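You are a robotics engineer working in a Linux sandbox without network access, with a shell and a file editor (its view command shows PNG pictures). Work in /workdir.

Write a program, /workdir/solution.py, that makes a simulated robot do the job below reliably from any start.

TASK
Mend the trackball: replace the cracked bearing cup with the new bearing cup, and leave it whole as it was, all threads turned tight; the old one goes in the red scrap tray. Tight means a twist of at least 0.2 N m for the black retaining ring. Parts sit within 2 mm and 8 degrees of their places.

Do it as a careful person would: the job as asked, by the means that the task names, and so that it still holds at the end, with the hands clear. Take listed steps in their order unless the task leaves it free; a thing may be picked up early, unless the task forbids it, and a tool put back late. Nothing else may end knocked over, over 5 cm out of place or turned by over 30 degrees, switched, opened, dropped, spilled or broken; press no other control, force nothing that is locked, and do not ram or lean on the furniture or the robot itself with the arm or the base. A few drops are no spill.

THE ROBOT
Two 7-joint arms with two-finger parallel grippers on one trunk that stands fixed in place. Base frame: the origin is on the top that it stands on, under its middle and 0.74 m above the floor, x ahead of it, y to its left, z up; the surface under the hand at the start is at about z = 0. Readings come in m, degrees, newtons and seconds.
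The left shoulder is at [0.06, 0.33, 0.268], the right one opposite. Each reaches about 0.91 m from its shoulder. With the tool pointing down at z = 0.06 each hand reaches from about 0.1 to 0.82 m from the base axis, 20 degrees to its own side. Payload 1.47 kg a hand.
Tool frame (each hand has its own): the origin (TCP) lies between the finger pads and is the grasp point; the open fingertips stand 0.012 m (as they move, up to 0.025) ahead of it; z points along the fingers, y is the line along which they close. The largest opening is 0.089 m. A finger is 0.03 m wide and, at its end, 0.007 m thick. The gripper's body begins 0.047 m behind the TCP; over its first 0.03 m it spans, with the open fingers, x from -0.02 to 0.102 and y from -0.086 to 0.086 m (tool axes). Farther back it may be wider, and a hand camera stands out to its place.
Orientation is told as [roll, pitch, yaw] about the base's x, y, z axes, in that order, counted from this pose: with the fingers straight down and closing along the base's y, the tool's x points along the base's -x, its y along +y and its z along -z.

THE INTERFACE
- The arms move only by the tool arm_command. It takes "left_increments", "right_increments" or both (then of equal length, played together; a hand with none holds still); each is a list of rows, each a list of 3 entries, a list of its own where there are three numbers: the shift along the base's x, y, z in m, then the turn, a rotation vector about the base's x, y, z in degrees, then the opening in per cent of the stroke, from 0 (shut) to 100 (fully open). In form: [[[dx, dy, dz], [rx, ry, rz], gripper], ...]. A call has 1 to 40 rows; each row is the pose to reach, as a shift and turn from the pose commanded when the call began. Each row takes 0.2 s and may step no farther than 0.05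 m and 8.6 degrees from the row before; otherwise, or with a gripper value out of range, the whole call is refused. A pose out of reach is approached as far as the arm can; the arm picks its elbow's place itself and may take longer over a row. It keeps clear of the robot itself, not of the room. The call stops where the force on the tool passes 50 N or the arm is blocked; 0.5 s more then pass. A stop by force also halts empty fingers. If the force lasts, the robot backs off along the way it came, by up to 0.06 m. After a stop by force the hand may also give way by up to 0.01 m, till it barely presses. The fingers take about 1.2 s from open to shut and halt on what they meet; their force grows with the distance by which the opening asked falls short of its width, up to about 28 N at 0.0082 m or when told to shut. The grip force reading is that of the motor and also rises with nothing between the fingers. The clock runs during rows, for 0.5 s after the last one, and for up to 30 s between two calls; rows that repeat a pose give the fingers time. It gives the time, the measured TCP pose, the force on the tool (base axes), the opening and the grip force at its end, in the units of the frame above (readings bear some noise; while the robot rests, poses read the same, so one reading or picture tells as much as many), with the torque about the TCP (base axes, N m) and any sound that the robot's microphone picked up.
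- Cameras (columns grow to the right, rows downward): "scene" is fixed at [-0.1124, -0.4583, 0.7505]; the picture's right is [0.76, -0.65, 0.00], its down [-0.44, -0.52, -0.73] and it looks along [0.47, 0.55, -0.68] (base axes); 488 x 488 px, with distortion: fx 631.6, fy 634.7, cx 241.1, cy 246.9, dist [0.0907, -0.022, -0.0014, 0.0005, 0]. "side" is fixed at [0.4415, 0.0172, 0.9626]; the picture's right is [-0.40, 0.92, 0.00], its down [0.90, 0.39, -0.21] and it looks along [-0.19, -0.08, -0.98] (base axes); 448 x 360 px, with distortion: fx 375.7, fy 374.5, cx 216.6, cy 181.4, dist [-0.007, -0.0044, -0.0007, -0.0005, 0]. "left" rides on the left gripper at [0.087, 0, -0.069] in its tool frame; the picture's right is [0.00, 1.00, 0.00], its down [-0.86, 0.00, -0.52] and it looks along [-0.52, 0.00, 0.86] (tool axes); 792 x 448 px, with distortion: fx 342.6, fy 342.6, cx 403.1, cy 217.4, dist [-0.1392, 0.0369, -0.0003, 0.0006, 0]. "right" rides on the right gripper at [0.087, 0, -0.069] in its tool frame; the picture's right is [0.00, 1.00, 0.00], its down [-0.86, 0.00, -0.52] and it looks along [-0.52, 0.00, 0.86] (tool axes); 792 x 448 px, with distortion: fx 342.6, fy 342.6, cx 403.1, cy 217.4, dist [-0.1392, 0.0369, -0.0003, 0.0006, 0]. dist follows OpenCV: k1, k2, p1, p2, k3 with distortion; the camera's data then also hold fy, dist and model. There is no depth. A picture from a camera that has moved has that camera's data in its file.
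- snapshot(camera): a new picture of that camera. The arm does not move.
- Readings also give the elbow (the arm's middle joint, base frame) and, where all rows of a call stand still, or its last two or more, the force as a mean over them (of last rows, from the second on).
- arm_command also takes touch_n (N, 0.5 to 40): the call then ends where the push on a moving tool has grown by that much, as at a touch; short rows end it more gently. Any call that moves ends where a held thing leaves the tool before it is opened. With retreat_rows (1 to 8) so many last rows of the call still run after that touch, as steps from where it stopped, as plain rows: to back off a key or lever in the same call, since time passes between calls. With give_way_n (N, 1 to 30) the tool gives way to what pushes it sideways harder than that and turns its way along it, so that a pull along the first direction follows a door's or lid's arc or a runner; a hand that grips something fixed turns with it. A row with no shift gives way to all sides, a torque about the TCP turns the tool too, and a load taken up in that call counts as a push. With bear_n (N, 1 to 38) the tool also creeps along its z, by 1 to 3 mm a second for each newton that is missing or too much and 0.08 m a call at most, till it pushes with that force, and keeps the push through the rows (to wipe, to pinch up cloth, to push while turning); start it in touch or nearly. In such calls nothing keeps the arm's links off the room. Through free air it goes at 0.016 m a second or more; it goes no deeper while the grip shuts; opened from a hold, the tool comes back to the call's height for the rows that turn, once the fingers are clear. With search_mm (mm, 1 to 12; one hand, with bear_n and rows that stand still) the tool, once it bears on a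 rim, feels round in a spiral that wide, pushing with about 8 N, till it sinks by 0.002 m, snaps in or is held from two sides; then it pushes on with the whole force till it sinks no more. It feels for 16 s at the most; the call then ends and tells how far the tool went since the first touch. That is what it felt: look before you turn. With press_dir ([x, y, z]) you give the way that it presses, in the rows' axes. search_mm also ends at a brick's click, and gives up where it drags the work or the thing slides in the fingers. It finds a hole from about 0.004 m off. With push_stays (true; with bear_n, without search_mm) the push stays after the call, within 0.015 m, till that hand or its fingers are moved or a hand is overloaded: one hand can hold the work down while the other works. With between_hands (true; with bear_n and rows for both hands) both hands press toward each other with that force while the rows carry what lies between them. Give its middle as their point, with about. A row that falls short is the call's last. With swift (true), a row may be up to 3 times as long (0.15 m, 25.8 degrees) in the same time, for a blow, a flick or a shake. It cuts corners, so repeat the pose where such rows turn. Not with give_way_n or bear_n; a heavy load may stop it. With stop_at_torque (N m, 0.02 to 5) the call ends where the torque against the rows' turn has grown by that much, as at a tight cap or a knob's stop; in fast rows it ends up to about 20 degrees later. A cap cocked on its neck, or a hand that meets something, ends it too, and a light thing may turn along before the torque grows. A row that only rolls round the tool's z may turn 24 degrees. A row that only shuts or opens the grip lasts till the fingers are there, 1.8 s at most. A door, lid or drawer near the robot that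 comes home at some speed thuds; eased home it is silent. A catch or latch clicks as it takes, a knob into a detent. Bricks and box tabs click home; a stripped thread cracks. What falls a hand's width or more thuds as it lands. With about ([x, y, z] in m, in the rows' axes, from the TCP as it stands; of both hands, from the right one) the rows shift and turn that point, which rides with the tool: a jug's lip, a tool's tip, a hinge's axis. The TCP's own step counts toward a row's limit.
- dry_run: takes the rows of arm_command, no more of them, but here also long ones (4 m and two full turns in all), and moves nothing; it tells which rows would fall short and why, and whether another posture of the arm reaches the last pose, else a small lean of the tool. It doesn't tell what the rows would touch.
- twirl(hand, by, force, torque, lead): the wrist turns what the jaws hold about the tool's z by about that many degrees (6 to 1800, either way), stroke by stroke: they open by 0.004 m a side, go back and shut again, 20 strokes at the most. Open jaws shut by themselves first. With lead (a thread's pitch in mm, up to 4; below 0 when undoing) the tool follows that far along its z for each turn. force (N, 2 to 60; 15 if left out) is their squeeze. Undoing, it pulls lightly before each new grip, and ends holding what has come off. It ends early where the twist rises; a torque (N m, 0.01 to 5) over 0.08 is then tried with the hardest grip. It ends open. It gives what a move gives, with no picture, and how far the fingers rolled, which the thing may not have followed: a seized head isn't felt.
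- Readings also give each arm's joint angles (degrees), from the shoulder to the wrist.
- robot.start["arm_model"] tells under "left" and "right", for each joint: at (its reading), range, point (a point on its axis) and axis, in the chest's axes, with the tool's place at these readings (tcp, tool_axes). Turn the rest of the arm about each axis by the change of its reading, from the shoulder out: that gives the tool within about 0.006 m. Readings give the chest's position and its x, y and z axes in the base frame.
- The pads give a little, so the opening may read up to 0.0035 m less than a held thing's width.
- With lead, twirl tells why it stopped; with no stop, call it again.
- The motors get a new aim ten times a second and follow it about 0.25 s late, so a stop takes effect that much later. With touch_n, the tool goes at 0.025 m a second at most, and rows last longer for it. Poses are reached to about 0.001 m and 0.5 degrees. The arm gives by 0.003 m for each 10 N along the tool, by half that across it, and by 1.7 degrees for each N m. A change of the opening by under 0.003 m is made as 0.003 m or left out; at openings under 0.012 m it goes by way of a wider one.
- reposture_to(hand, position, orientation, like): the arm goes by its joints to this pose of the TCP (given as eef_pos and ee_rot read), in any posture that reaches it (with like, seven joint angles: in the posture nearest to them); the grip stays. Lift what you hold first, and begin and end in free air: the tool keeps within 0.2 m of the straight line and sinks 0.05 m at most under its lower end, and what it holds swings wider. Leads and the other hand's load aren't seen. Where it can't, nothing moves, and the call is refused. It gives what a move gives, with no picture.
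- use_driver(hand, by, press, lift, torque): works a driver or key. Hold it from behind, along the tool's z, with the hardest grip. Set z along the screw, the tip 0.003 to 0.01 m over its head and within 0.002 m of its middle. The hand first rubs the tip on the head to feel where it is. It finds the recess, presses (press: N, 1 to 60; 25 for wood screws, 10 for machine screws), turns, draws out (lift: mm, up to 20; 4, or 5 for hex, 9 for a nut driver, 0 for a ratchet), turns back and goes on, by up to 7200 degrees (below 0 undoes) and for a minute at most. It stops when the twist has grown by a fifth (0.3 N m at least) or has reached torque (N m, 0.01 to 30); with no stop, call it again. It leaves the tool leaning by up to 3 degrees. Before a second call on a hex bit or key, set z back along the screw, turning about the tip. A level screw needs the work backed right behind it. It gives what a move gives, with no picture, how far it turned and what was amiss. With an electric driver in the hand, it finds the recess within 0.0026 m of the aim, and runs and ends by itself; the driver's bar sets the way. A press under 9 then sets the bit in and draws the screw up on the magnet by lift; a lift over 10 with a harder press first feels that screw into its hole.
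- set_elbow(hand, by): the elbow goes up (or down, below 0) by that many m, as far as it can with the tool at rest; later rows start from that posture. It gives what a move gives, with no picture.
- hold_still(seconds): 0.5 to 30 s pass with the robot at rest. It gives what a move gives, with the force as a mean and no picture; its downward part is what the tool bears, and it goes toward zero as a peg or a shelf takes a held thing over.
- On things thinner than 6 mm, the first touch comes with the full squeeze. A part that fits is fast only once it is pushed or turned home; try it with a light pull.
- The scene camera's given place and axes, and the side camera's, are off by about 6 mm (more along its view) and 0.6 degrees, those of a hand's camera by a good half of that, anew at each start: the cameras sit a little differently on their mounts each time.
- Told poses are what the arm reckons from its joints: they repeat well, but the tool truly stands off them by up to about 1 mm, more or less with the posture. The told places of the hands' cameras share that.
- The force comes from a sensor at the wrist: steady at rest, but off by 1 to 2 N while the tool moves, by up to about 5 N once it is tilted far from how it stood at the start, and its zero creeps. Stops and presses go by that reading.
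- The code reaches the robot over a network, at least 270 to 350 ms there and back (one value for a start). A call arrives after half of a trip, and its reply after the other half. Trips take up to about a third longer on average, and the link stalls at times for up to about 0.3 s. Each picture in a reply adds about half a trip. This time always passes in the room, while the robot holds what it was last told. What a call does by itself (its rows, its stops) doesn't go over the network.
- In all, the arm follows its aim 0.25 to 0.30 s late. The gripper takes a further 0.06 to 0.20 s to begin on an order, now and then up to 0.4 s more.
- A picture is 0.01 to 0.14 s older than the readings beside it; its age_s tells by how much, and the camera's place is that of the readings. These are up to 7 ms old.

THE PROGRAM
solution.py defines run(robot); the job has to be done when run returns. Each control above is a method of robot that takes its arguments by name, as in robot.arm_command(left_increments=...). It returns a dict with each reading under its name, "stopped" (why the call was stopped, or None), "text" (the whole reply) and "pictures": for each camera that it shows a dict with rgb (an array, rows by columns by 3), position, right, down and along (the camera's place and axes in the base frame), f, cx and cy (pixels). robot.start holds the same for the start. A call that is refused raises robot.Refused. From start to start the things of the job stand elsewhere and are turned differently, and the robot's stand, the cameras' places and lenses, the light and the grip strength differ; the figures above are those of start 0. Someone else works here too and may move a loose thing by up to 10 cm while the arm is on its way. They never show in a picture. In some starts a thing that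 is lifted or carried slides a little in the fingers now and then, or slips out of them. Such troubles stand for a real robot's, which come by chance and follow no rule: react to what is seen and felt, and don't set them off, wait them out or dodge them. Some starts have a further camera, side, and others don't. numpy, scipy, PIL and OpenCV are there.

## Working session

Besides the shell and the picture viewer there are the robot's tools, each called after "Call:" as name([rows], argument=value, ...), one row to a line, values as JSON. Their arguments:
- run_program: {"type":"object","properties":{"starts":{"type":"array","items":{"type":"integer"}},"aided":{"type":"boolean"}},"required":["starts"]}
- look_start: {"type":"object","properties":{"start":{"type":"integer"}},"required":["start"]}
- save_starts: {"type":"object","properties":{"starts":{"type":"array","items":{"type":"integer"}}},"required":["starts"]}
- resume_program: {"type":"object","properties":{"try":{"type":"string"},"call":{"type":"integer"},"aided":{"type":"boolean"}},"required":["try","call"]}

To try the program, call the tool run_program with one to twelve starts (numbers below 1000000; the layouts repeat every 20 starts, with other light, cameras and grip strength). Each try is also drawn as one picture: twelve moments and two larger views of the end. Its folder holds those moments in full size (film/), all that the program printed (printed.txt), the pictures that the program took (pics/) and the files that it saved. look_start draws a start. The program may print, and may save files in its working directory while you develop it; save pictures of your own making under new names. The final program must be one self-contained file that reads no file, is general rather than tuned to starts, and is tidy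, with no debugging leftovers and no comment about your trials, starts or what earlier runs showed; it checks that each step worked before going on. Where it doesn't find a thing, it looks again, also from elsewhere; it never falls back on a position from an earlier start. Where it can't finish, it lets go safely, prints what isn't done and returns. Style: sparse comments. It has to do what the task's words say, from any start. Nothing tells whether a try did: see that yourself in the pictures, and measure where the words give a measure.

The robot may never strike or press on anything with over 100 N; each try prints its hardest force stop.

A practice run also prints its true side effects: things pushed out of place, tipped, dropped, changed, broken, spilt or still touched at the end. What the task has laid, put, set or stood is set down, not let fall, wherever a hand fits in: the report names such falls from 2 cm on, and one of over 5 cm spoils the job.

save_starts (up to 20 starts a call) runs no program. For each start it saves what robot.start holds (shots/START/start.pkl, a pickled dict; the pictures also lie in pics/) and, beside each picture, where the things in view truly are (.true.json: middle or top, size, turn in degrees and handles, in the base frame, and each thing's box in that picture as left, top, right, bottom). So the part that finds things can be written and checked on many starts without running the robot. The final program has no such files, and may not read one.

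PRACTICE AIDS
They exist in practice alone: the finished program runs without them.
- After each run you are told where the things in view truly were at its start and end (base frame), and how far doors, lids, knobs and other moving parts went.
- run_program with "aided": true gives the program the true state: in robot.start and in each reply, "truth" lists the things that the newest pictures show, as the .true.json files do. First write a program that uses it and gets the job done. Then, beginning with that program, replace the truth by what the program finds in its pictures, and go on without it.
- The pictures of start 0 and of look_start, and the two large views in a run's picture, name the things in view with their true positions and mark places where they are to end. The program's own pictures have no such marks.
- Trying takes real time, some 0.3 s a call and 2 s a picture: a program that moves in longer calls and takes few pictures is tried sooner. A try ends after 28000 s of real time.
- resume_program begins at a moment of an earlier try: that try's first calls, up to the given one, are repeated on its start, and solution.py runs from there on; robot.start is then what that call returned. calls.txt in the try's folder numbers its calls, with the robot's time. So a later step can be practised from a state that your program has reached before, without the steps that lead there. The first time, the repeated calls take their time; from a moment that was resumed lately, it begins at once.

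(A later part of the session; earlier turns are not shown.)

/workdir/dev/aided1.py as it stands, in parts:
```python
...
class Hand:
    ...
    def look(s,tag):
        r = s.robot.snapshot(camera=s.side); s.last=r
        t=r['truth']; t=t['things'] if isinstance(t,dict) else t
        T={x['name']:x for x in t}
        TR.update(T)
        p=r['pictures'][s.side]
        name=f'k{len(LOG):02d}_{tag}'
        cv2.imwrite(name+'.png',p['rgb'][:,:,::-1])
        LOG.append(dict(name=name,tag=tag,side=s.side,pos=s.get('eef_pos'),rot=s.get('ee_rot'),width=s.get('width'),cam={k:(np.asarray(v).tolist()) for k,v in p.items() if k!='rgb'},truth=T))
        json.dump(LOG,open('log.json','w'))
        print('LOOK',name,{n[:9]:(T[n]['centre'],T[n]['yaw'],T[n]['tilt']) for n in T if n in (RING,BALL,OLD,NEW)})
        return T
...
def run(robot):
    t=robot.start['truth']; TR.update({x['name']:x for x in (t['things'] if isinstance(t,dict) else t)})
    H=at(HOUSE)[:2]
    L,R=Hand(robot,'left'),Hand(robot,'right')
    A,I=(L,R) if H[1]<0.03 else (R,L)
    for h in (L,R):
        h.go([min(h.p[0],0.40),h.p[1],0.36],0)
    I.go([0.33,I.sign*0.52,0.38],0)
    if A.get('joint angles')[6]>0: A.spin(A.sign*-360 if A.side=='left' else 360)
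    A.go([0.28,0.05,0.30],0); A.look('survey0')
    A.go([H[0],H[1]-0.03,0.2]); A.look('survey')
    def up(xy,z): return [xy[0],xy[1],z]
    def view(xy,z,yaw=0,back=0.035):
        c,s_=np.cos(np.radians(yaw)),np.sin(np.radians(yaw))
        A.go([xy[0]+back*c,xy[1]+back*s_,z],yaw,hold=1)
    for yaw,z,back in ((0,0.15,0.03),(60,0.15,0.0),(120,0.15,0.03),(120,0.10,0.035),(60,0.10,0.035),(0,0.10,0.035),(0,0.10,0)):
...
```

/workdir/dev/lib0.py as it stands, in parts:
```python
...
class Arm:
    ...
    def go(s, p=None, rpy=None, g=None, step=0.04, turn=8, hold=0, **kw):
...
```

Call:
run_program(starts=[6,7,10,12], aided=true)

```text
start 6: the program crashed; ended at 9 s after 5 calls; force stops 0; side effects: none; picture: runs/009_start6/film.png
truly, at the start (base frame, m): new bearing cup middle [0.428, -0.028, 0.018], turned -179.0 degrees; red ball middle [0.295, 0.05, 0.049], turned -90.0 degrees; black retaining ring middle [0.295, 0.05, 0.043], turned -90.0 degrees; scrap tray top [0.269, -0.093, 0.014], turned -52.0 degrees; leaflet middle [0.587, -0.051, 0.133], turned -89.0 degrees; red scrap tray middle [0.269, -0.093, 0.019], turned -52.0 degrees; trackball housing middle [0.295, 0.05, 0.024], turned -90.0 degrees; blue kit board middle [0.305, 0.05, 0.009], turned -90.0 degrees
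truly, at the end (base frame, m): new bearing cup middle [0.428, -0.028, 0.018], turned -179.0 degrees; red ball middle [0.295, 0.05, 0.049], turned -90.0 degrees; black retaining ring middle [0.295, 0.05, 0.043], turned -90.0 degrees; cracked bearing cup middle [0.295, 0.05, 0.035], turned -90.0 degrees; scrap tray top [0.269, -0.093, 0.014], turned -52.0 degrees; trackball housing middle [0.295, 0.05, 0.024], turned -90.0 degrees; blue kit board middle [0.305, 0.05, 0.009], turned -90.0 degrees; red scrap tray middle [0.269, -0.093, 0.019], turned -52.0 degrees; leaflet middle [0.587, -0.051, 0.133], turned -89.0 degrees; second keyboard half middle [0.248, 0.687, 0.021], turned -90.0 degrees; green plug middle [0.134, 0.635, 0.005], turned -90.0 degrees
go t 1.0 err [0.0, -0.2, -0.4] p [0.3404, 0.1936, 0.3596] r [0.0, 0.0, 0.1] F [0.5, 0.1, -0.2] w 0.0887 gf 0.0 J [52, -34, -18, 124, -10, 88, -142] []
go t 2.5 err [-0.3, -0.7, -0.4] p [0.3997, -0.1711, 0.3596] r [0.1, -0.1, 0.0] F [-0.4, 0.3, -0.1] w 0.0887 gf 0.1 J [80, -29, -41, 114, -18, 88, -136] []
go t 6.0 err [-0.1, -1.1, -0.3] p [0.3299, 0.5189, 0.3797] r [0.0, 0.0, 0.1] F [0.2, 0.0, 0.0] w 0.0887 gf 0.0 J [59, -63, -43, 113, -43, 114, -165] []
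go t 8.3 err [-0.1, -0.3, 0.0] p [0.2799, 0.0497, 0.3] r [-0.1, 0.0, 0.0] F [-0.3, 0.2, 0.0] w 0.0887 gf 0.1 J [90, -8, -28, 113, -4, 74, -116] []
Traceback (most recent call last):
  File "solution.py", line 67, in run
    A.go([0.28,0.05,0.30],0); A.look('survey0')
                              ~~~~~~^^^^^^^^^^^
  File "solution.py", line 51, in look
    LOG.append(dict(name=name,tag=tag,side=s.side,pos=s.get('eef_pos'),rot=s.get('ee_rot'),width=s.get('width'),cam={k:(np.asarray(v).tolist()) for k,v in p.items() if k!='rgb'},truth=T))
                                                      ~~~~~^^^^^^^^^^^
  File "solution.py", line 15, in get
    def get(s,k): return s.last[s.side+'_'+k]
                         ~~~~~~^^^^^^^^^^^^^^
KeyError: 'right_eef_pos'

start 7: the program crashed; ended at 7 s after 5 calls; force stops 0; side effects: none; picture: runs/009_start7/film.png
truly, at the start (base frame, m): new bearing cup middle [0.314, -0.121, 0.021], turned 137.0 degrees; red ball middle [0.245, 0.0, 0.049], turned -90.0 degrees; black retaining ring middle [0.245, 0.0, 0.043], turned -90.0 degrees; scrap tray top [0.2, -0.205, 0.014], turned -90.0 degrees; leaflet middle [0.517, -0.035, 0.133], turned -84.0 degrees; trackball housing middle [0.245, 0.0, 0.024], turned -90.0 degrees; blue kit board middle [0.255, 0.0, 0.009], turned -90.0 degrees; red scrap tray middle [0.2, -0.205, 0.019], turned -90.0 degrees
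truly, at the end (base frame, m): new bearing cup middle [0.314, -0.121, 0.021], turned 137.0 degrees; red ball middle [0.245, 0.0, 0.049], turned -90.0 degrees; black retaining ring middle [0.245, 0.0, 0.043], turned -90.0 degrees; cracked bearing cup middle [0.245, 0.0, 0.035], turned -90.0 degrees; scrap tray top [0.2, -0.205, 0.014], turned -90.0 degrees; trackball housing middle [0.245, 0.0, 0.024], turned -90.0 degrees; blue kit board middle [0.255, 0.0, 0.009], turned -90.0 degrees; leaflet middle [0.517, -0.035, 0.133], turned -84.0 degrees; red scrap tray middle [0.2, -0.205, 0.019], turned -90.0 degrees
go t 1.2 err [-0.1, 0.2, -0.4] p [0.3839, 0.0764, 0.3596] r [0.0, -0.1, 0.1] F [0.0, -0.2, -0.4] w 0.0888 gf 0.2 J [39, -12, -1, 108, 0, 83, -141] []
go t 2.3 err [0.0, -0.2, 0.2] p [0.3685, -0.2792, 0.3602] r [0.0, 0.0, 0.1] F [-0.2, -0.1, 0.2] w 0.0888 gf 0.0 J [72, -47, -38, 122, -27, 96, -139] []
go t 4.5 err [-0.5, -0.6, 0.0] p [0.3295, -0.5206, 0.38] r [0.2, 0.0, 0.1] F [-0.1, 0.5, -0.1] w 0.0888 gf 0.0 J [58, -63, -44, 113, -43, 114, -165] []
go t 6.2 err [-0.4, -0.3, 0.0] p [0.2796, 0.0497, 0.3] r [0.0, -0.1, 0.1] F [-0.2, 0.0, -0.1] w 0.0888 gf 0.1 J [44, -24, 6, 128, 2, 75, -130] []
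Traceback (most recent call last):
  File "solution.py", line 67, in run
    A.go([0.28,0.05,0.30],0); A.look('survey0')
                              ~~~~~~^^^^^^^^^^^
  File "solution.py", line 51, in look
    LOG.append(dict(name=name,tag=tag,side=s.side,pos=s.get('eef_pos'),rot=s.get('ee_rot'),width=s.get('width'),cam={k:(np.asarray(v).tolist()) for k,v in p.items() if k!='rgb'},truth=T))
                                                      ~~~~~^^^^^^^^^^^
  File "solution.py", line 15, in get
    def get(s,k): return s.last[s.side+'_'+k]
                         ~~~~~~^^^^^^^^^^^^^^
KeyError: 'left_eef_pos'

start 10: the program crashed; ended at 7 s after 5 calls; force stops 0; side effects: none; picture: runs/009_start10/film.png
truly, at the start (base frame, m): new bearing cup middle [0.321, -0.019, 0.021], turned -53.0 degrees; red ball middle [0.245, 0.2, 0.049], turned -90.0 degrees; black retaining ring middle [0.245, 0.2, 0.043], turned -90.0 degrees; scrap tray top [0.2, -0.005, 0.014], turned -90.0 degrees; leaflet middle [0.54, 0.223, 0.133], turned -91.0 degrees; red scrap tray middle [0.2, -0.005, 0.019], turned -90.0 degrees; trackball housing middle [0.245, 0.2, 0.024], turned -90.0 degrees; blue kit board middle [0.255, 0.2, 0.009], turned -90.0 degrees
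truly, at the end (base frame, m): new bearing cup middle [0.321, -0.019, 0.021], turned -53.0 degrees; red ball middle [0.245, 0.2, 0.049], turned -90.0 degrees; black retaining ring middle [0.245, 0.2, 0.043], turned -90.0 degrees; scrap tray top [0.2, -0.005, 0.014], turned -90.0 degrees; red scrap tray middle [0.2, -0.005, 0.019], turned -90.0 degrees; trackball housing middle [0.245, 0.2, 0.024], turned -90.0 degrees; blue kit board middle [0.255, 0.2, 0.009], turned -90.0 degrees; leaflet middle [0.54, 0.223, 0.133], turned -91.0 degrees
go t 1.2 err [-0.6, -0.6, -0.5] p [0.3994, 0.4685, 0.3595] r [0.1, -0.1, 0.0] F [0.4, 0.4, -0.3] w 0.0889 gf 0.1 J [-42, -22, 15, 116, 6, 85, 151] []
go t 3.0 err [-0.1, 0.3, 0.3] p [0.3999, 0.0121, 0.3603] r [0.0, -0.1, 0.0] F [0.0, -0.1, 0.2] w 0.0889 gf 0.1 J [21, 1, 23, 94, 0, 84, -134] []
go t 4.5 err [-0.4, 0.2, 0.2] p [0.3296, 0.5202, 0.3802] r [0.0, -0.1, 0.0] F [0.2, 0.3, 0.2] w 0.0889 gf 0.0 J [-45, -28, 7, 118, 3, 89, 141] []
go t 6.2 err [0.1, -0.2, 0.0] p [0.2801, 0.0498, 0.3] r [0.0, -0.1, -0.1] F [0.1, -0.1, -0.1] w 0.0889 gf 0.1 J [27, -9, 29, 113, 4, 74, -123] []
Traceback (most recent call last):
  File "solution.py", line 67, in run
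    A.go([0.28,0.05,0.30],0); A.look('survey0')
                              ~~~~~~^^^^^^^^^^^
  File "solution.py", line 51, in look
    LOG.append(dict(name=name,tag=tag,side=s.side,pos=s.get('eef_pos'),rot=s.get('ee_rot'),width=s.get('width'),cam={k:(np.asarray(v).tolist()) for k,v in p.items() if k!='rgb'},truth=T))
                                                      ~~~~~^^^^^^^^^^^
  File "solution.py", line 15, in get
    def get(s,k): return s.last[s.side+'_'+k]
                         ~~~~~~^^^^^^^^^^^^^^
KeyError: 'right_eef_pos'

start 12: the program crashed; ended at 8 s after 5 calls; force stops 0; side effects: none; picture: runs/009_start12/film.png
truly, at the start (base frame, m): new bearing cup middle [0.357, 0.034, 0.021], turned 155.0 degrees; red ball middle [0.245, 0.1, 0.049], turned -90.0 degrees; black retaining ring middle [0.245, 0.1, 0.043], turned -90.0 degrees; scrap tray top [0.235, -0.1, 0.014], turned -63.0 degrees; leaflet middle [0.516, 0.083, 0.133], turned -87.0 degrees; red scrap tray middle [0.235, -0.1, 0.019], turned -63.0 degrees; trackball housing middle [0.245, 0.1, 0.024], turned -90.0 degrees; blue kit board middle [0.255, 0.1, 0.009], turned -90.0 degrees
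truly, at the end (base frame, m): new bearing cup middle [0.357, 0.034, 0.021], turned 155.0 degrees; red ball middle [0.245, 0.1, 0.049], turned -90.0 degrees; black retaining ring middle [0.245, 0.1, 0.043], turned -90.0 degrees; cracked bearing cup middle [0.245, 0.1, 0.035], turned -90.0 degrees; scrap tray top [0.235, -0.1, 0.014], turned -63.0 degrees; trackball housing middle [0.245, 0.1, 0.024], turned -90.0 degrees; blue kit board middle [0.255, 0.1, 0.009], turned -90.0 degrees; leaflet middle [0.516, 0.083, 0.133], turned -87.0 degrees; red scrap tray middle [0.235, -0.1, 0.019], turned -63.0 degrees
go t 1.4 err [-0.2, 0.4, 0.0] p [0.3998, 0.3479, 0.36] r [-0.1, 0.0, -0.1] F [0.0, -0.1, -0.3] w 0.0887 gf 0.1 J [-55, -35, 36, 119, 20, 90, 155] []
go t 2.7 err [-0.1, -0.3, -0.3] p [0.3868, -0.0585, 0.3597] r [0.1, -0.1, 0.0] F [-0.4, 0.2, -0.4] w 0.0887 gf 0.0 J [35, -10, 4, 106, 0, 83, -140] []
go t 5.4 err [0.5, -0.4, 0.2] p [0.3305, 0.5196, 0.3802] r [-0.1, 0.1, -0.1] F [-0.1, -0.1, -0.2] w 0.0887 gf 0.0 J [-60, -29, 18, 117, 8, 90, 135] []
go t 7.3 err [0.2, 0.4, 0.1] p [0.2802, 0.0504, 0.3001] r [-0.1, -0.1, 0.0] F [0.1, 0.3, -0.2] w 0.0887 gf 0.0 J [42, -8, 16, 113, 2, 74, -121] []
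Traceback (most recent call last):
  File "solution.py", line 67, in run
    A.go([0.28,0.05,0.30],0); A.look('survey0')
                              ~~~~~~^^^^^^^^^^^
  File "solution.py", line 51, in look
    LOG.append(dict(name=name,tag=tag,side=s.side,pos=s.get('eef_pos'),rot=s.get('ee_rot'),width=s.get('width'),cam={k:(np.asarray(v).tolist()) for k,v in p.items() if k!='rgb'},truth=T))
                                                      ~~~~~^^^^^^^^^^^
  File "solution.py", line 15, in get
    def get(s,k): return s.last[s.side+'_'+k]
                         ~~~~~~^^^^^^^^^^^^^^
KeyError: 'right_eef_pos'
```

```bash
cd /workdir; sed -i 's/r = s.robot.snapshot(camera=s.side); s.last=r/r = s.robot.snapshot(camera=s.side)/; s/I.go(\[0.33,I.sign\*0.52,0.38\],0)/I.go([0.42,I.sign*0.50,0.38],0)/' dev/aided1.py; cp dev/aided1.py solution.py; echo 'print(end="")' >/dev/null
```

```text
(no output)
```

Call:
run_program(starts=[6,7,10], aided=true)

```text
start 6: the program ran to its end; ended at 298 s after 169 calls; force stops 0; side effects: none; picture: runs/010_start6/film.png
truly, at the start (base frame, m): new bearing cup middle [0.428, -0.028, 0.018], turned -179.0 degrees; red ball middle [0.295, 0.05, 0.049], turned -90.0 degrees; black retaining ring middle [0.295, 0.05, 0.043], turned -90.0 degrees; scrap tray top [0.269, -0.093, 0.014], turned -52.0 degrees; leaflet middle [0.587, -0.051, 0.133], turned -89.0 degrees; red scrap tray middle [0.269, -0.093, 0.019], turned -52.0 degrees; trackball housing middle [0.295, 0.05, 0.024], turned -90.0 degrees; blue kit board middle [0.305, 0.05, 0.009], turned -90.0 degrees
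truly, at the end (base frame, m): new bearing cup middle [0.295, 0.05, 0.035], turned -174.0 degrees; red ball middle [0.295, 0.05, 0.049], turned -90.0 degrees; black retaining ring middle [0.295, 0.05, 0.043], turned -91.0 degrees; cracked bearing cup middle [0.269, -0.093, 0.025], turned -90.0 degrees; scrap tray top [0.269, -0.093, 0.014], turned -52.0 degrees; trackball housing middle [0.295, 0.05, 0.024], turned -91.0 degrees; blue kit board middle [0.305, 0.05, 0.009], turned -90.0 degrees; red scrap tray middle [0.269, -0.093, 0.019], turned -52.0 degrees; leaflet middle [0.587, -0.051, 0.133], turned -89.0 degrees; second keyboard half middle [0.248, 0.687, 0.021], turned -90.0 degrees
1, 0.0] F [-0.3, -0.1, -0.6] w 0.0585 gf 15.4 J [25, 7, 32, 132, -6, 41, -117] []
go t 241.6 err [-0.1, -0.8, -0.7] p [0.2949, 0.0492, 0.0773] r [-0.1, 0.1, 0.0] F [-0.7, -0.1, -0.2] w 0.0585 gf 27.6 J [26, 11, 32, 132, -9, 38, -114] []
go t 242.9 err [-0.1, -0.5, -0.1] p [0.295, 0.0503, 0.0786] r [-0.1, 0.1, 0.0] F [-0.5, -0.2, 0.1] w 0.0585 gf 27.1 J [26, 11, 32, 132, -9, 38, -114] []
LOOK k59_ringonover {'new beari': ([0.295, 0.051, 0.035], -173.0, 0), 'red ball': ([0.295, 0.051, 0.049], -89.0, 2), 'black ret': ([0.295, 0.05, 0.065], 90.0, 0), 'cracked b': ([0.269, -0.093, 0.025], -90.0, 0)}
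go t 245.4 err [0.2, -0.1, 0.0] p [0.2952, 0.0501, 0.0602] r [-0.1, 0.0, 0.0] F [-0.3, -0.2, 0.7] w 0.0585 gf 27.7 J [27, 14, 31, 132, -12, 35, -112] ['stopped in row 1 (right hand): the force on the tool changed by as much as was asked; the commanded pose now l']
go t 247.3 err [0.2, -0.1, 0.0] p [0.2952, 0.0501, 0.0602] r [-0.2, 0.0, 0.0] F [-1.4, -2.1, 5.2] w 0.0585 gf 27.7 J [27, 14, 31, 132, -12, 35, -112] []
LOOK k60_ringonseated {'new beari': ([0.295, 0.051, 0.035], -173.0, 0), 'red ball': ([0.295, 0.051, 0.049], -89.0, 2), 'black ret': ([0.295, 0.05, 0.047], 90.0, 0), 'cracked b': ([0.269, -0.093, 0.025], -90.0, 0)}
twirl t 288.1 err [0.0, 0.0, 0.0] p [0.2959, 0.0507, 0.0577] r [0.1, 0.3, -136.4] F [-0.9, 0.0, 0.0] w 0.0727 gf 0.1 J [39, 13, 18, 133, -7, 34, 20] ['fingers rolled: 537.0', 'strokes: 5', 'stopped: the twist at the wrist rose to the torque asked for']
go t 289.4 err [-0.7, -0.3, -0.1] p [0.2952, 0.0504, 0.1099] r [0.1, 0.3, -136.4] F [-0.6, 0.2, -0.3] w 0.0755 gf 0.1 J [38, 5, 20, 131, -3, 42, 17] []
go t 293.9 err [-0.6, 0.0, -0.4] p [0.2944, 0.05, 0.1096] r [0.1, 0.0, 0.3] F [-0.2, 0.5, 0.0] w 0.0755 gf 0.0 J [28, 6, 29, 131, -4, 42, -118] []
go t 295.2 err [0.2, -0.8, -0.1] p [0.3302, 0.0492, 0.0999] r [0.1, 0.0, 0.1] F [-0.3, 0.3, -0.3] w 0.0755 gf 0.1 J [27, 11, 27, 127, -7, 42, -120] []
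LOOK k61_end {'new beari': ([0.295, 0.05, 0.035], -174.0, 0), 'red ball': ([0.295, 0.05, 0.049], -90.0, 2), 'black ret': ([0.295, 0.05, 0.043], -91.0, 0), 'cracked b': ([0.269, -0.093, 0.025], -90.0, 0)}
go t 297.4 err [-0.1, -0.3, -0.2] p [0.2949, 0.0497, 0.1998] r [0.2, -0.2, 0.1] F [-0.8, 0.1, -0.4] w 0.0755 gf 0.1 J [27, -3, 30, 125, 1, 57, -123] []
LOOK k62_survey {'new beari': ([0.295, 0.05, 0.035], -174.0, 0), 'red ball': ([0.295, 0.05, 0.049], -90.0, 2), 'black ret': ([0.295, 0.05, 0.043], -91.0, 0), 'cracked b': ([0.269, -0.093, 0.025], -90.0, 0)}

start 7: the program ran to its end; ended at 502 s after 266 calls; force stops 2, the hardest at 59 N; side effects: wiring chart was pushed out of place; picture: runs/010_start7/film.png
truly, at the start (base frame, m): new bearing cup middle [0.314, -0.121, 0.021], turned 137.0 degrees; red ball middle [0.245, 0.0, 0.049], turned -90.0 degrees; black retaining ring middle [0.245, 0.0, 0.043], turned -90.0 degrees; scrap tray top [0.2, -0.205, 0.014], turned -90.0 degrees; leaflet middle [0.517, -0.035, 0.133], turned -84.0 degrees; trackball housing middle [0.245, 0.0, 0.024], turned -90.0 degrees; blue kit board middle [0.255, 0.0, 0.009], turned -90.0 degrees; red scrap tray middle [0.2, -0.205, 0.019], turned -90.0 degrees
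truly, at the end (base frame, m): new bearing cup middle [0.323, -0.127, 0.021], turned 167.0 degrees; red ball middle [0.314, 0.043, 0.027], turned 75.0 degrees; black retaining ring middle [0.328, -0.049, 0.023], turned -106.0 degrees; cracked bearing cup middle [0.245, -0.001, 0.035], turned -91.0 degrees; scrap tray top [0.2, -0.205, 0.014], turned -90.0 degrees; trackball housing middle [0.245, -0.001, 0.024], turned -90.0 degrees; blue kit board middle [0.255, 0.0, 0.009], turned -90.0 degrees; leaflet middle [0.517, -0.035, 0.133], turned -84.0 degrees; red scrap tray middle [0.2, -0.205, 0.019], turned -90.0 degrees
[0.328, -0.049, 0.023], -106.0, 0), 'cracked b': ([0.245, -0.001, 0.035], -91.0, 0)}
go t 488.6 err [27.4, 158.2, 26.6] p [0.2724, 0.1582, 0.0786] r [-0.8, -0.1, 1.0] F [-0.1, -0.3, 0.1] w 0.0703 gf 0.0 J [-31, -74, 75, 160, 71, 80, 168] ["left hand out of reach, approached as far as the arm can: row 2 (row 2: the arm would meet the robot's body; s", 'stops so far: 2, the hardest at 59 N']
go t 490.8 err [26.8, 158.4, 15.8] p [0.2718, 0.1584, 0.0678] r [-0.8, -0.1, 1.0] F [-0.1, -0.3, -0.1] w 0.0703 gf 0.1 J [-25, -53, 73, 162, 63, 60, 174] ['stops so far: 2, the hardest at 59 N']
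LOOK k87_ringonseated {'new beari': ([0.323, -0.127, 0.021], 167.0, 0), 'red ball': ([0.314, 0.043, 0.027], 75.0, 34), 'black ret': ([0.328, -0.049, 0.023], -106.0, 0), 'cracked b': ([0.245, -0.001, 0.035], -91.0, 0)}
twirl t 494.6 err [0.0, 0.0, 0.0] p [0.2721, 0.1581, 0.0678] r [-0.8, -0.1, 1.0] F [-0.3, -0.3, 0.3] w 0.0 gf 22.5 J [-25, -53, 73, 162, 63, 60, 174] ['stops so far: 2, the hardest at 59 N', 'fingers rolled: 0.0', 'strokes: 0', 'stopped: the jaws are shut, and hold nothing']
go t 495.9 err [0.0, 0.1, 0.1] p [0.2721, 0.1582, 0.1101] r [-0.7, -0.4, 1.1] F [-0.4, -0.3, 0.2] w 0.046 gf 0.0 J [-23, -61, 64, 160, 57, 70, 175] ['stops so far: 2, the hardest at 59 N']
go t 497.9 err [19.0, 111.4, -0.3] p [0.264, 0.1114, 0.1097] r [-0.3, 0.1, 0.7] F [-0.1, -0.1, 0.3] w 0.0751 gf 0.0 J [-29, -77, 71, 153, 68, 86, 175] ["left hand out of reach, approached as far as the arm can: row 2 (row 2: the arm would meet the robot's body; s", 'stops so far: 2, the hardest at 59 N']
go t 499.0 err [-14.8, 112.2, 9.7] p [0.2652, 0.1122, 0.1097] r [-0.3, 0.1, 0.7] F [-0.2, -0.1, 0.2] w 0.0751 gf 0.2 J [-30, -77, 71, 153, 68, 86, 175] ["left hand out of reach, approached as far as the arm can: row 1 (row 1: the arm would meet the robot's body; s", 'stops so far: 2, the hardest at 59 N']
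LOOK k88_end {'new beari': ([0.323, -0.127, 0.021], 167.0, 0), 'red ball': ([0.314, 0.043, 0.027], 75.0, 34), 'black ret': ([0.328, -0.049, 0.023], -106.0, 0), 'cracked b': ([0.245, -0.001, 0.035], -91.0, 0)}
go t 501.0 err [-14.7, 112.3, 9.4] p [0.2303, 0.1123, 0.2094] r [-0.4, -0.2, 0.7] F [-0.5, -0.3, 0.3] w 0.0751 gf 0.1 J [-31, -87, 52, 147, 55, 106, 175] ['stops so far: 2, the hardest at 59 N']
LOOK k89_survey {'new beari': ([0.323, -0.127, 0.021], 167.0, 0), 'red ball': ([0.314, 0.043, 0.027], 75.0, 34), 'black ret': ([0.328, -0.049, 0.023], -106.0, 0), 'cracked b': ([0.245, -0.001, 0.035], -91.0, 0)}

start 10: the program ran to its end; ended at 357 s after 246 calls; force stops 1, the hardest at 52 N; side effects: none; picture: runs/010_start10/film.png
truly, at the start (base frame, m): new bearing cup middle [0.321, -0.019, 0.021], turned -53.0 degrees; red ball middle [0.245, 0.2, 0.049], turned -90.0 degrees; black retaining ring middle [0.245, 0.2, 0.043], turned -90.0 degrees; scrap tray top [0.2, -0.005, 0.014], turned -90.0 degrees; leaflet middle [0.54, 0.223, 0.133], turned -91.0 degrees; red scrap tray middle [0.2, -0.005, 0.019], turned -90.0 degrees; trackball housing middle [0.245, 0.2, 0.024], turned -90.0 degrees; blue kit board middle [0.255, 0.2, 0.009], turned -90.0 degrees
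truly, at the end (base frame, m): new bearing cup middle [0.303, -0.022, 0.021], turned -49.0 degrees; red ball middle [0.263, 0.294, 0.027], turned -147.0 degrees; black retaining ring middle [0.191, 0.297, 0.023], turned 90.0 degrees; cracked bearing cup middle [0.238, 0.277, 0.031], turned 144.0 degrees; scrap tray top [0.18, -0.008, 0.014], turned -91.0 degrees; trackball housing middle [0.227, 0.197, 0.024], turned -90.0 degrees; blue kit board middle [0.237, 0.197, 0.009], turned -91.0 degrees; red scrap tray middle [0.18, -0.008, 0.019], turned -91.0 degrees; leaflet middle [0.54, 0.223, 0.133], turned -91.0 degrees
 -97] ['stops so far: 2, the hardest at 52 N']
go t 339.3 err [78.2, -14.3, 6.5] p [0.2451, 0.2004, 0.0781] r [-0.7, -6.3, 0.5] F [0.2, -0.2, 0.0] w 0.0697 gf 0.1 J [64, 27, 8, 106, -14, 45, -97] ['stops so far: 2, the hardest at 52 N']
LOOK k80_ringonover {'new beari': ([0.303, -0.022, 0.021], -49.0, 0), 'red ball': ([0.263, 0.294, 0.027], -147.0, 78), 'black ret': ([0.191, 0.297, 0.023], 90.0, 0), 'cracked b': ([0.238, 0.277, 0.031], 144.0, 90)}
go t 344.0 err [78.6, -14.2, 6.2] p [0.3236, 0.1858, 0.0582] r [-0.7, -6.3, 0.5] F [0.1, -0.3, 0.3] w 0.0697 gf 0.0 J [59, 31, 5, 103, -13, 43, -106] ['stops so far: 2, the hardest at 52 N']
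go t 345.9 err [79.8, -14.6, -6.4] p [0.3248, 0.1854, 0.0456] r [-0.7, -6.3, 0.5] F [0.5, -0.3, 0.0] w 0.0697 gf 0.0 J [59, 33, 5, 103, -13, 41, -106] ['stops so far: 2, the hardest at 52 N']
LOOK k81_ringonseated {'new beari': ([0.303, -0.022, 0.021], -49.0, 0), 'red ball': ([0.263, 0.294, 0.027], -147.0, 78), 'black ret': ([0.191, 0.297, 0.023], 90.0, 0), 'cracked b': ([0.238, 0.277, 0.031], 144.0, 90)}
twirl t 349.8 err [0.0, 0.0, 0.0] p [0.3246, 0.1852, 0.0454] r [-0.7, -6.3, 0.5] F [0.4, -0.3, 0.1] w 0.0 gf 21.1 J [59, 33, 5, 103, -13, 41, -106] ['stops so far: 2, the hardest at 52 N', 'fingers rolled: 0.0', 'strokes: 0', 'stopped: the jaws are shut, and hold nothing']
go t 351.2 err [0.7, 0.6, -0.2] p [0.3253, 0.1858, 0.1098] r [-0.6, -6.5, 0.5] F [0.6, 0.0, -0.3] w 0.0611 gf 0.0 J [58, 26, 7, 101, -12, 49, -107] ['stops so far: 2, the hardest at 52 N']
go t 352.7 err [-0.1, 0.5, 0.1] p [0.2449, 0.2005, 0.1101] r [0.1, -0.1, -0.1] F [0.4, -0.4, 0.1] w 0.0751 gf 0.0 J [59, 25, 12, 104, -7, 51, -104] ['stops so far: 2, the hardest at 52 N']
go t 354.1 err [1.0, 0.3, -0.1] p [0.281, 0.2003, 0.0999] r [0.1, 0.0, -0.2] F [0.2, -0.1, 0.3] w 0.0751 gf 0.1 J [57, 28, 11, 101, -7, 51, -107] ['stops so far: 2, the hardest at 52 N']
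LOOK k82_end {'new beari': ([0.303, -0.022, 0.021], -49.0, 0), 'red ball': ([0.263, 0.294, 0.027], -147.0, 78), 'black ret': ([0.191, 0.297, 0.023], 90.0, 0), 'cracked b': ([0.238, 0.277, 0.031], 144.0, 90)}
go t 356.1 err [-0.5, -0.1, -0.7] p [0.2445, 0.1999, 0.1993] r [0.2, -0.1, -0.1] F [0.5, -0.2, 0.0] w 0.0751 gf 0.0 J [60, 18, 11, 97, -4, 63, -106] ['stops so far: 2, the hardest at 52 N']
LOOK k83_survey {'new beari': ([0.303, -0.022, 0.021], -49.0, 0), 'red ball': ([0.263, 0.294, 0.027], -147.0, 78), 'black ret': ([0.191, 0.297, 0.023], 90.0, 0), 'cracked b': ([0.238, 0.277, 0.031], 144.0, 90)}
```

```bash
cd /workdir; head -22 runs/010_start7/printed.txt | grep -v LOOK| cut -c1-260; echo; grep -n -m3 -E "stops so far|out of reach" runs/010_start10/printed.txt | cut -c1-300; n=$(grep -n -m1 -E "stops so far|out of reach" runs/010_start10/printed.txt | cut -d: -f1); sed -n "$((n-8)),$((n+2))p" runs/010_start10/printed.txt | cut -c1-270
```

```text
go t 1.3 err [0.0, 0.2, 0.5] p [0.384, 0.0764, 0.3605] r [0.0, -0.1, 0.1] F [0.0, -0.1, -0.2] w 0.0888 gf 0.2 J [39, -12, -1, 108, 0, 84, -141] []
go t 2.4 err [0.1, -0.2, -0.1] p [0.3686, -0.2792, 0.3599] r [0.0, 0.0, 0.1] F [-0.2, 0.1, -0.4] w 0.0888 gf 0.1 J [72, -47, -38, 122, -27, 96, -139] []
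go t 4.4 err [0.4, -0.4, 0.1] p [0.4204, -0.5004, 0.3801] r [0.2, 0.1, 0.2] F [-0.2, 0.1, -0.3] w 0.0888 gf 0.0 J [70, -51, -55, 103, -41, 106, -166] []
go t 6.0 err [0.0, 0.1, 0.4] p [0.28, 0.0501, 0.3004] r [0.0, -0.2, 0.1] F [0.1, -0.3, -0.1] w 0.0888 gf 0.1 J [44, -24, 6, 128, 2, 75, -130] []
go t 8.4 err [-0.4, -0.8, -0.2] p [0.2446, -0.0308, 0.1998] r [0.1, 0.0, 0.0] F [-0.1, -0.1, 0.2] w 0.0888 gf 0.1 J [47, -10, 14, 132, 3, 57, -119] []
go t 10.5 err [0.1, 0.4, 0.2] p [0.2751, 0.0004, 0.1502] r [0.0, 0.0, 0.1] F [0.0, -0.1, 0.1] w 0.0888 gf 0.1 J [44, -8, 11, 139, 2, 48, -124] []
go t 13.8 err [-0.1, -0.5, -0.5] p [0.2449, -0.0005, 0.1495] r [-0.1, -0.1, 59.9] F [0.0, 0.1, 0.1] w 0.0888 gf 0.0 J [41, -11, 19, 142, 5, 48, -63] []
go t 17.0 err [-0.1, -0.7, 0.3] p [0.2299, 0.0253, 0.1503] r [-0.1, 0.0, 120.0] F [0.0, -0.2, -0.2] w 0.0888 gf 0.1 J [34, -19, 25, 148, 10, 49, -7] []
go t 18.9 err [0.0, 0.1, -0.2] p [0.2275, 0.0304, 0.0998] r [-0.1, -0.1, 119.9] F [0.0, -0.3, 0.0] w 0.0888 gf 0.0 J [33, -12, 27, 152, 9, 39, -6] []
go t 22.1 err [-0.4, -0.2, -0.6] p [0.2621, 0.0301, 0.0994] r [0.0, 0.0, 60.0] F [-0.1, -0.1, 0.0] w 0.0888 gf 0.0 J [37, -8, 18, 149, 4, 38, -67] []
go t 25.2 err [0.1, -0.7, 0.2] p [0.2801, -0.0007, 0.1002] r [0.2, 0.0, 0.0] F [0.0, 0.0, 0.0] w 0.0888 gf 0.0 J [40, -1, 16, 142, 0, 39, -124] []
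go t 27.1 err [-0.3, 0.3, 0.2] p [0.2447, 0.0003, 0.1002] r [0.2, 0.0, 0.1] F [0.1, 0.0, 0.1] w 0.0888 gf 0.0 J [42, -5, 18, 146, 2, 39, -121] []
go t 29.4 err [0.1, -0.2, -0.2] p [0.2451, -0.0002, 0.0558] r [0.2, 0.1, 0.1] F [0.0, 0.0, -0.1] w 0.0701 gf 0.0 J [41, 2, 18, 147, -1, 30, -118] []

29:go t 85.4 err [16.6, -50.4, -0.5] p [0.2166, 0.2846, 0.0995] r [0.2, -0.1, 0.3] F [0.4, 0.0, -0.5] w 0.0585 gf 27.3 J [48, 45, 38, 81, -29, 62, -88] ["right hand out of reach, approached as far as the arm can: row 3 (row 3: the arm would meet the robot's body; "]
31:go t 87.0 err [16.3, -50.6, 54.8] p [0.2163, 0.2844, 0.0998] r [0.2, 0.0, 0.4] F [0.1, -0.4, -0.1] w 0.0585 gf 28.2 J [48, 45, 38, 81, -29, 62, -88] ["right hand out of reach, approached as far as the arm can: row 1 (row 1: the arm would meet the robot's body; "]
32:go t 88.1 err [16.3, -50.7, 74.8] p [0.2163, 0.2843, 0.0998] r [0.2, 0.0, 0.4] F [0.3, -0.4, 0.0] w 0.0585 gf 28.0 J [48, 45, 38, 81, -29, 62, -88] ["right hand out of reach, approached as far as the arm can: row 1 (row 1: the arm would meet the robot's body; "]
LOOK k08_cal {'new beari': ([0.321, -0.019, 0.021], -53.0, 0), 'red ball': ([0.245, 0.2, 0.049], -90.0, 0), 'black ret': ([0.245, 0.2, 0.043], -90.0, 0), 'cracked b': ([0.245, 0.2, 0.035], -90.0, 0)}
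go t 29.5 err [0.2, 0.2, 0.4] p [0.2452, 0.2002, 0.0564] r [-0.1, 0.1, -0.2] F [0.1, -0.1, -0.1] w 0.0699 gf 0.1 J [42, 34, 32, 105, -24, 47, -93] []
go t 31.7 err [0.2, 0.1, 0.5] p [0.2452, 0.2001, 0.0565] r [-0.1, 0.0, -0.2] F [0.2, -0.1, 0.3] w 0.0585 gf 27.2 J [42, 34, 32, 104, -24, 47, -93] []
LOOK k09_ringgrip {'new beari': ([0.321, -0.019, 0.021], -53.0, 0), 'red ball': ([0.245, 0.2, 0.049], -90.0, 0), 'black ret': ([0.245, 0.2, 0.043], -90.0, 0)}
twirl t 78.8 err [0.0, 0.0, 0.0] p [0.2457, 0.1997, 0.0659] r [0.2, -0.3, 80.0] F [0.4, -0.2, 0.2] w 0.0585 gf 27.6 J [26, 42, 52, 103, -41, 54, -163] ['fingers rolled: -620.0', 'strokes: 4', 'stopped: it has come off its thread and is still held']
go t 80.3 err [-0.4, -0.2, 0.0] p [0.2453, 0.1995, 0.1] r [0.2, -0.3, 79.9] F [0.1, -0.2, 0.0] w 0.0585 gf 28.1 J [24, 39, 55, 102, -38, 58, -164] []
go t 83.4 err [0.0, 0.2, 0.0] p [0.245, 0.2002, 0.1] r [0.2, 0.0, 0.2] F [0.2, -0.1, 0.1] w 0.0585 gf 27.6 J [34, 32, 41, 103, -26, 53, -92] []
LOOK k10_ringheld {'new beari': ([0.321, -0.019, 0.021], -53.0, 0), 'red ball': ([0.245, 0.2, 0.049], -89.0, 0), 'black ret': ([0.244, 0.2, 0.086], 90.0, 0), 'cracked b': ([0.245, 0.2, 0.035], -89.0, 0)}
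go t 85.4 err [16.6, -50.4, -0.5] p [0.2166, 0.2846, 0.0995] r [0.2, -0.1, 0.3] F [0.4, 0.0, -0.5] w 0.0585 gf 27.3 J [48, 45, 38, 81, -29, 62, -88] ["right hand out of reach, approached as far as the arm can: row 3 (row 3: the arm would meet the robot's body; "]
LOOK k11_ringheld {'new beari': ([0.321, -0.019, 0.021], -53.0, 0), 'red ball': ([0.245, 0.2, 0.049], -89.0, 0), 'black ret': ([0.216, 0.285, 0.086], 90.0, 0), 'cracked b': ([0.245, 0.2, 0.035], -89.0, 0)}
go t 87.0 err [16.3, -50.6, 54.8] p [0.2163, 0.2844, 0.0998] r [0.2, 0.0, 0.4] F [0.1, -0.4, -0.1] w 0.0585 gf 28.2 J [48, 45, 38, 81, -29, 62, -88] ["right hand out of reach, approached as far as the arm can: row 1 (row 1: the arm would meet the robot's body; "]
```

View /workdir/runs/010_start7/film.png

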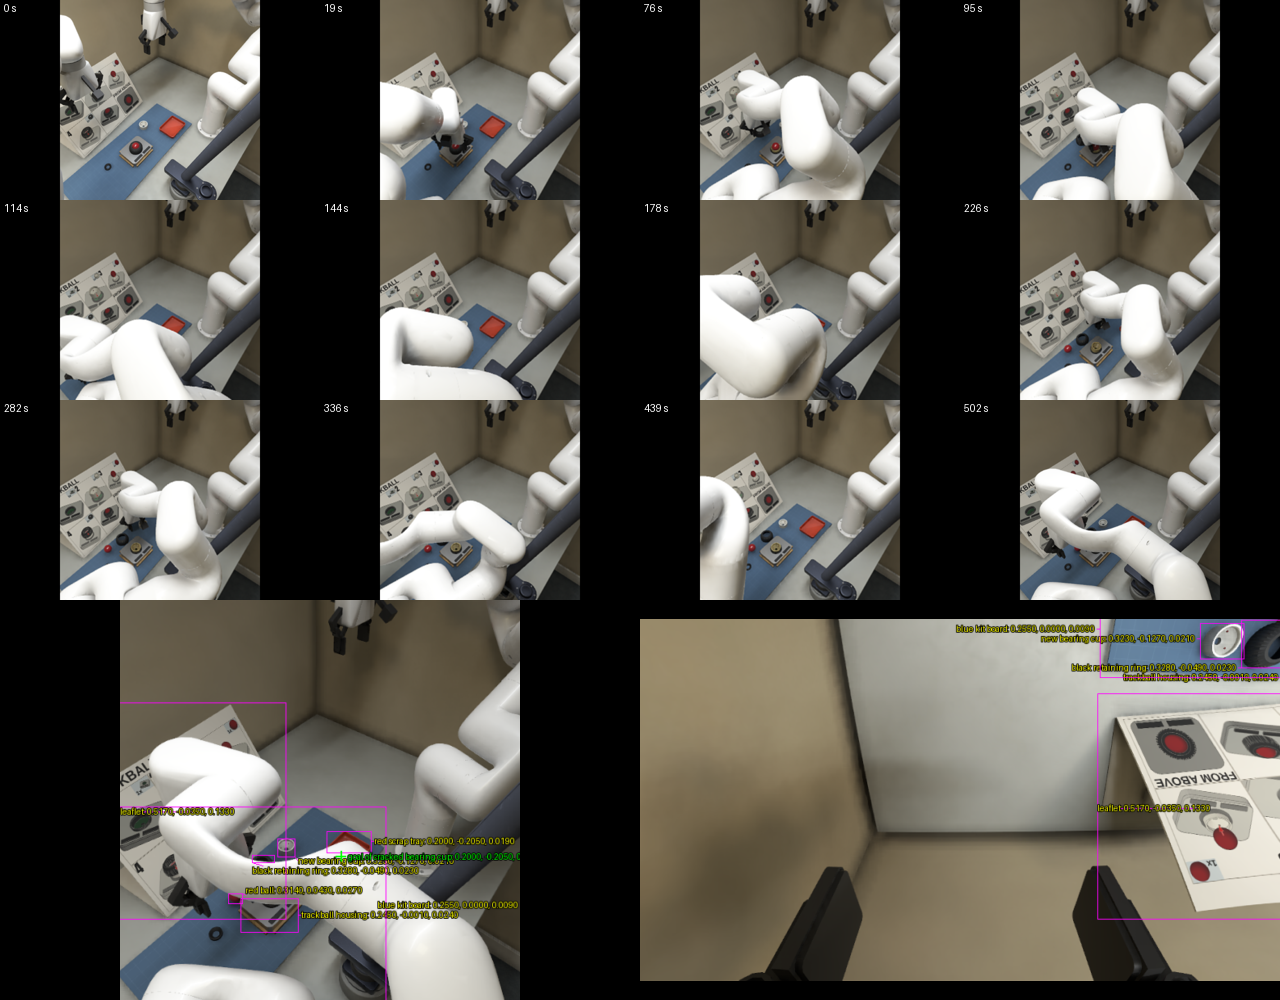

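```bash
cd /workdir; f=runs/010_start7/printed.txt; n=$(grep -n -m1 -E "stops so far|out of reach" $f | cut -d: -f1); sed -n "$((n-26)),$((n+4))p" $f | grep -v LOOK | sed -E 's/F \[[^]]*\]//; s/err \[[^]]*\]//' | cut -c1-240
```

```text
go t 1.3  p [0.384, 0.0764, 0.3605] r [0.0, -0.1, 0.1]  w 0.0888 gf 0.2 J [39, -12, -1, 108, 0, 84, -141] []
go t 2.4  p [0.3686, -0.2792, 0.3599] r [0.0, 0.0, 0.1]  w 0.0888 gf 0.1 J [72, -47, -38, 122, -27, 96, -139] []
go t 4.4  p [0.4204, -0.5004, 0.3801] r [0.2, 0.1, 0.2]  w 0.0888 gf 0.0 J [70, -51, -55, 103, -41, 106, -166] []
go t 6.0  p [0.28, 0.0501, 0.3004] r [0.0, -0.2, 0.1]  w 0.0888 gf 0.1 J [44, -24, 6, 128, 2, 75, -130] []
go t 8.4  p [0.2446, -0.0308, 0.1998] r [0.1, 0.0, 0.0]  w 0.0888 gf 0.1 J [47, -10, 14, 132, 3, 57, -119] []
go t 10.5  p [0.2751, 0.0004, 0.1502] r [0.0, 0.0, 0.1]  w 0.0888 gf 0.1 J [44, -8, 11, 139, 2, 48, -124] []
go t 13.8  p [0.2449, -0.0005, 0.1495] r [-0.1, -0.1, 59.9]  w 0.0888 gf 0.0 J [41, -11, 19, 142, 5, 48, -63] []
go t 17.0  p [0.2299, 0.0253, 0.1503] r [-0.1, 0.0, 120.0]  w 0.0888 gf 0.1 J [34, -19, 25, 148, 10, 49, -7] []
go t 18.9  p [0.2275, 0.0304, 0.0998] r [-0.1, -0.1, 119.9]  w 0.0888 gf 0.0 J [33, -12, 27, 152, 9, 39, -6] []
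go t 22.1  p [0.2621, 0.0301, 0.0994] r [0.0, 0.0, 60.0]  w 0.0888 gf 0.0 J [37, -8, 18, 149, 4, 38, -67] []
go t 25.2  p [0.2801, -0.0007, 0.1002] r [0.2, 0.0, 0.0]  w 0.0888 gf 0.0 J [40, -1, 16, 142, 0, 39, -124] []
go t 27.1  p [0.2447, 0.0003, 0.1002] r [0.2, 0.0, 0.1]  w 0.0888 gf 0.0 J [42, -5, 18, 146, 2, 39, -121] []
go t 29.4  p [0.2451, -0.0002, 0.0558] r [0.2, 0.1, 0.1]  w 0.0701 gf 0.0 J [41, 2, 18, 147, -1, 30, -118] []
go t 31.6  p [0.2451, -0.0004, 0.0561] r [0.1, 0.0, 0.1]  w 0.0583 gf 27.6 J [41, 2, 18, 147, -1, 30, -118] []
twirl t 69.7  p [0.2444, -0.0001, 0.0654] r [0.1, 0.0, -89.9]  w 0.0583 gf 27.2 J [39, 0, 21, 147, 0, 32, 151] ['fingers rolled: -630.0', 'strokes: 4', 'stopped: it has come off its thread and is still held']
go t 71.2  p [0.2437, -0.0, 0.1003] r [0.1, 0.0, -89.9]  w 0.0583 gf 27.1 J [39, -5, 21, 146, 3, 39, 148] []
go t 74.2  p [0.2449, -0.0002, 0.0997] r [0.1, 0.1, -19.2]  w 0.0583 gf 26.7 J [-27, -59, 82, 140, 64, 71, 175] ["left hand out of reach, approached as far as the arm can: row 10 (row 10: the arm would meet the robot's body;"]
go t 76.3  p [0.3348, -0.0003, 0.0999] r [0.2, 0.1, -19.2]  w 0.0583 gf 27.1 J [-47, -54, 89, 130, 61, 68, 168] []
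go t 78.1  p [0.3348, -0.0, 0.0452] r [0.2, 0.1, -19.1]  w 0.0583 gf 27.1 J [-52, -56, 98, 131, 67, 62, 165] []
```

```bash
cd /workdir; cat dev/lib0.py > solution.py; cat >> solution.py <<'EOF'
def run(robot):
    L=Arm(robot,'left'); R=Arm(robot,'right')
    L.go([0.42,0.5,0.38]); R.go([0.3,0.0,0.12])
    def dry(A,p,yaw=0):
        d=np.array(p)-A.p
        return robot.dry_run(**{A.side+'_increments':[[[d[0],d[1],0],[0,0,yaw],100],[d.tolist(),[0,0,yaw],100]]})
    for p in ([0.3,0.1,0.05],[0.2,-0.205,0.05],[0.2,0.335,0.05]):
        r=dry(R,p); print(r)
    for yaw in (0,-40,40):
        print('yaw',yaw,'   y from -0.35 to 0.45 by 0.04')
        for x in (0.46,0.40,0.34,0.30,0.27,0.24,0.21,0.18,0.15):
            s=''
            for y in np.arange(-0.35,0.46,0.04):
                t=dry(R,[x,y,0.05],yaw)['text']
                s+= ('B' if 'body' in t else 'J' if 'joint' in t or 'limit' in t else 'x') if 'short' in t or 'out of reach' in t else '.'
            print(x,s)
EOF
```

```text
(no output)
```

Call:
run_program(starts=[0])

```text
start 0: the program ran to its end; ended at 180 s after 572 calls; force stops 0; side effects: none; picture: runs/011_start0/film.png
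truly, at the start (base frame, m): new bearing cup middle [0.399, -0.155, 0.021], turned 105.0 degrees; red ball middle [0.295, 0.0, 0.049], turned -90.0 degrees; black retaining ring middle [0.295, 0.0, 0.043], turned -90.0 degrees; cracked bearing cup middle [0.295, 0.0, 0.035], turned -90.0 degrees; scrap tray top [0.282, -0.185, 0.014], turned -132.0 degrees; red scrap tray middle [0.282, -0.185, 0.019], turned -132.0 degrees; leaflet middle [0.597, 0.002, 0.133], turned -94.0 degrees; trackball housing middle [0.295, 0.0, 0.024], turned -90.0 degrees; blue kit board middle [0.305, 0.0, 0.009], turned -90.0 degrees
truly, at the end (base frame, m): new bearing cup middle [0.399, -0.155, 0.021], turned 105.0 degrees; red ball middle [0.295, 0.0, 0.049], turned -90.0 degrees; black retaining ring middle [0.295, 0.0, 0.043], turned -90.0 degrees; cracked bearing cup middle [0.295, 0.0, 0.035], turned -90.0 degrees; scrap tray top [0.282, -0.185, 0.014], turned -132.0 degrees; trackball housing middle [0.295, 0.0, 0.024], turned -90.0 degrees; blue kit board middle [0.305, 0.0, 0.009], turned -90.0 degrees; red scrap tray middle [0.282, -0.185, 0.019], turned -132.0 degrees; leaflet middle [0.597, 0.002, 0.133], turned -94.0 degrees; second keyboard half middle [0.248, 0.637, 0.021], turned -90.0 degrees
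go t 2.9 p [0.4201, 0.5003, 0.3796] r [-0.1, 0.0, 0.0] F [0.2, -0.2, 0.2] M [0.04, 0.02, 0.0] w 0.0888 gf 0.1 stop None J [58.7, -39.3, -56.2, 105.0, -32.0, 98.1, -175.4]
go t 5.6 p [0.2998, -0.0002, 0.1195] r [-0.2, 0.1, 0.0] F [0.1, -0.2, -0.3] M [0.04, 0.02, -0.01] w 0.0888 gf 0.1 stop None J [73.1, -2.3, -19.0, 138.9, -1.1, 43.4, -125.2]
{'stopped': None, 'text': 'every row is in reach', 'every row is in reach': '', 'pictures': {}}
{'stopped': None, 'text': 'every row is in reach', 'every row is in reach': '', 'pictures': {}}
{'stopped': None, 'text': 'right hand would fall short: row 1, 2 (row 1: the arm would meet the other arm; short by 0.067 m and 0.0 degrees; no clear posture reaches the last pose from here; it does with the tool turned by [21.0, 21.0, 0.0] degrees about the base axes)', 'right hand would fall short': 'row 1, 2 (row 1: the arm would meet the other arm; short by 0.067 m and 0.0 degrees; no clear posture reaches the last pose from here; it does with the tool turned by [21.0, 21.0, 0.0] degrees about the base axes)', 'pictures': {}}
yaw 0    y from -0.35 to 0.45 by 0.04
0.46 ................xxxxx
0.4 .................xxxx
0.34 ..................xxx
0.3 ..................xxx
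0.27 ..................xxx
0.24 BB...............Bxxx
0.21 BBB.............xxxxx
0.18 BBBJ............xxxxx
0.15 BBBJJ..........Bxxxxx
yaw -40    y from -0.35 to 0.45 by 0.04
0.46 ................xxxxx
0.4 .................xxxx
0.34 ..................xxx
0.3 ..................xxx
0.27 ..................xxx
0.24 ..................xxx
0.21 JJJ............xx..xx
0.18 BBBJ..........xxxxxxx
0.15 BBBBJ.........xxxxxxx
yaw 40    y from -0.35 to 0.45 by 0.04
0.46 ................xxxxx
0.4 .................xxxx
0.34 ..................xxx
0.3 ..................xxx
0.27 ..................xxx
0.24 J.................xxx
0.21 JJB...............xxx
0.18 BBBB...........xBxxxx
0.15 BBBBB.........xxBBBxx
```

```bash
cd /workdir; cat runs/011_start0/printed.txt | cut -c1-700 | head -8
```

```text
go t 2.9 p [0.4201, 0.5003, 0.3796] r [-0.1, 0.0, 0.0] F [0.2, -0.2, 0.2] M [0.04, 0.02, 0.0] w 0.0888 gf 0.1 stop None J [58.7, -39.3, -56.2, 105.0, -32.0, 98.1, -175.4]
go t 5.6 p [0.2998, -0.0002, 0.1195] r [-0.2, 0.1, 0.0] F [0.1, -0.2, -0.3] M [0.04, 0.02, -0.01] w 0.0888 gf 0.1 stop None J [73.1, -2.3, -19.0, 138.9, -1.1, 43.4, -125.2]
{'stopped': None, 'text': 'every row is in reach', 'every row is in reach': '', 'pictures': {}}
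{'stopped': None, 'text': 'every row is in reach', 'every row is in reach': '', 'pictures': {}}
{'stopped': None, 'text': 'right hand would fall short: row 1, 2 (row 1: the arm would meet the other arm; short by 0.067 m and 0.0 degrees; no clear posture reaches the last pose from here; it does with the tool turned by [21.0, 21.0, 0.0] degrees about the base axes)', 'right hand would fall short': 'row 1, 2 (row 1: the arm would meet the other arm; short by 0.067 m and 0.0 degrees; no clear posture reaches the last pose from here; it does with the tool turned by [21.0, 21.0, 0.0] degrees about the base axes)', 'pictures': {}}
yaw 0    y from -0.35 to 0.45 by 0.04
0.46 ................xxxxx
0.4 .................xxxx
```

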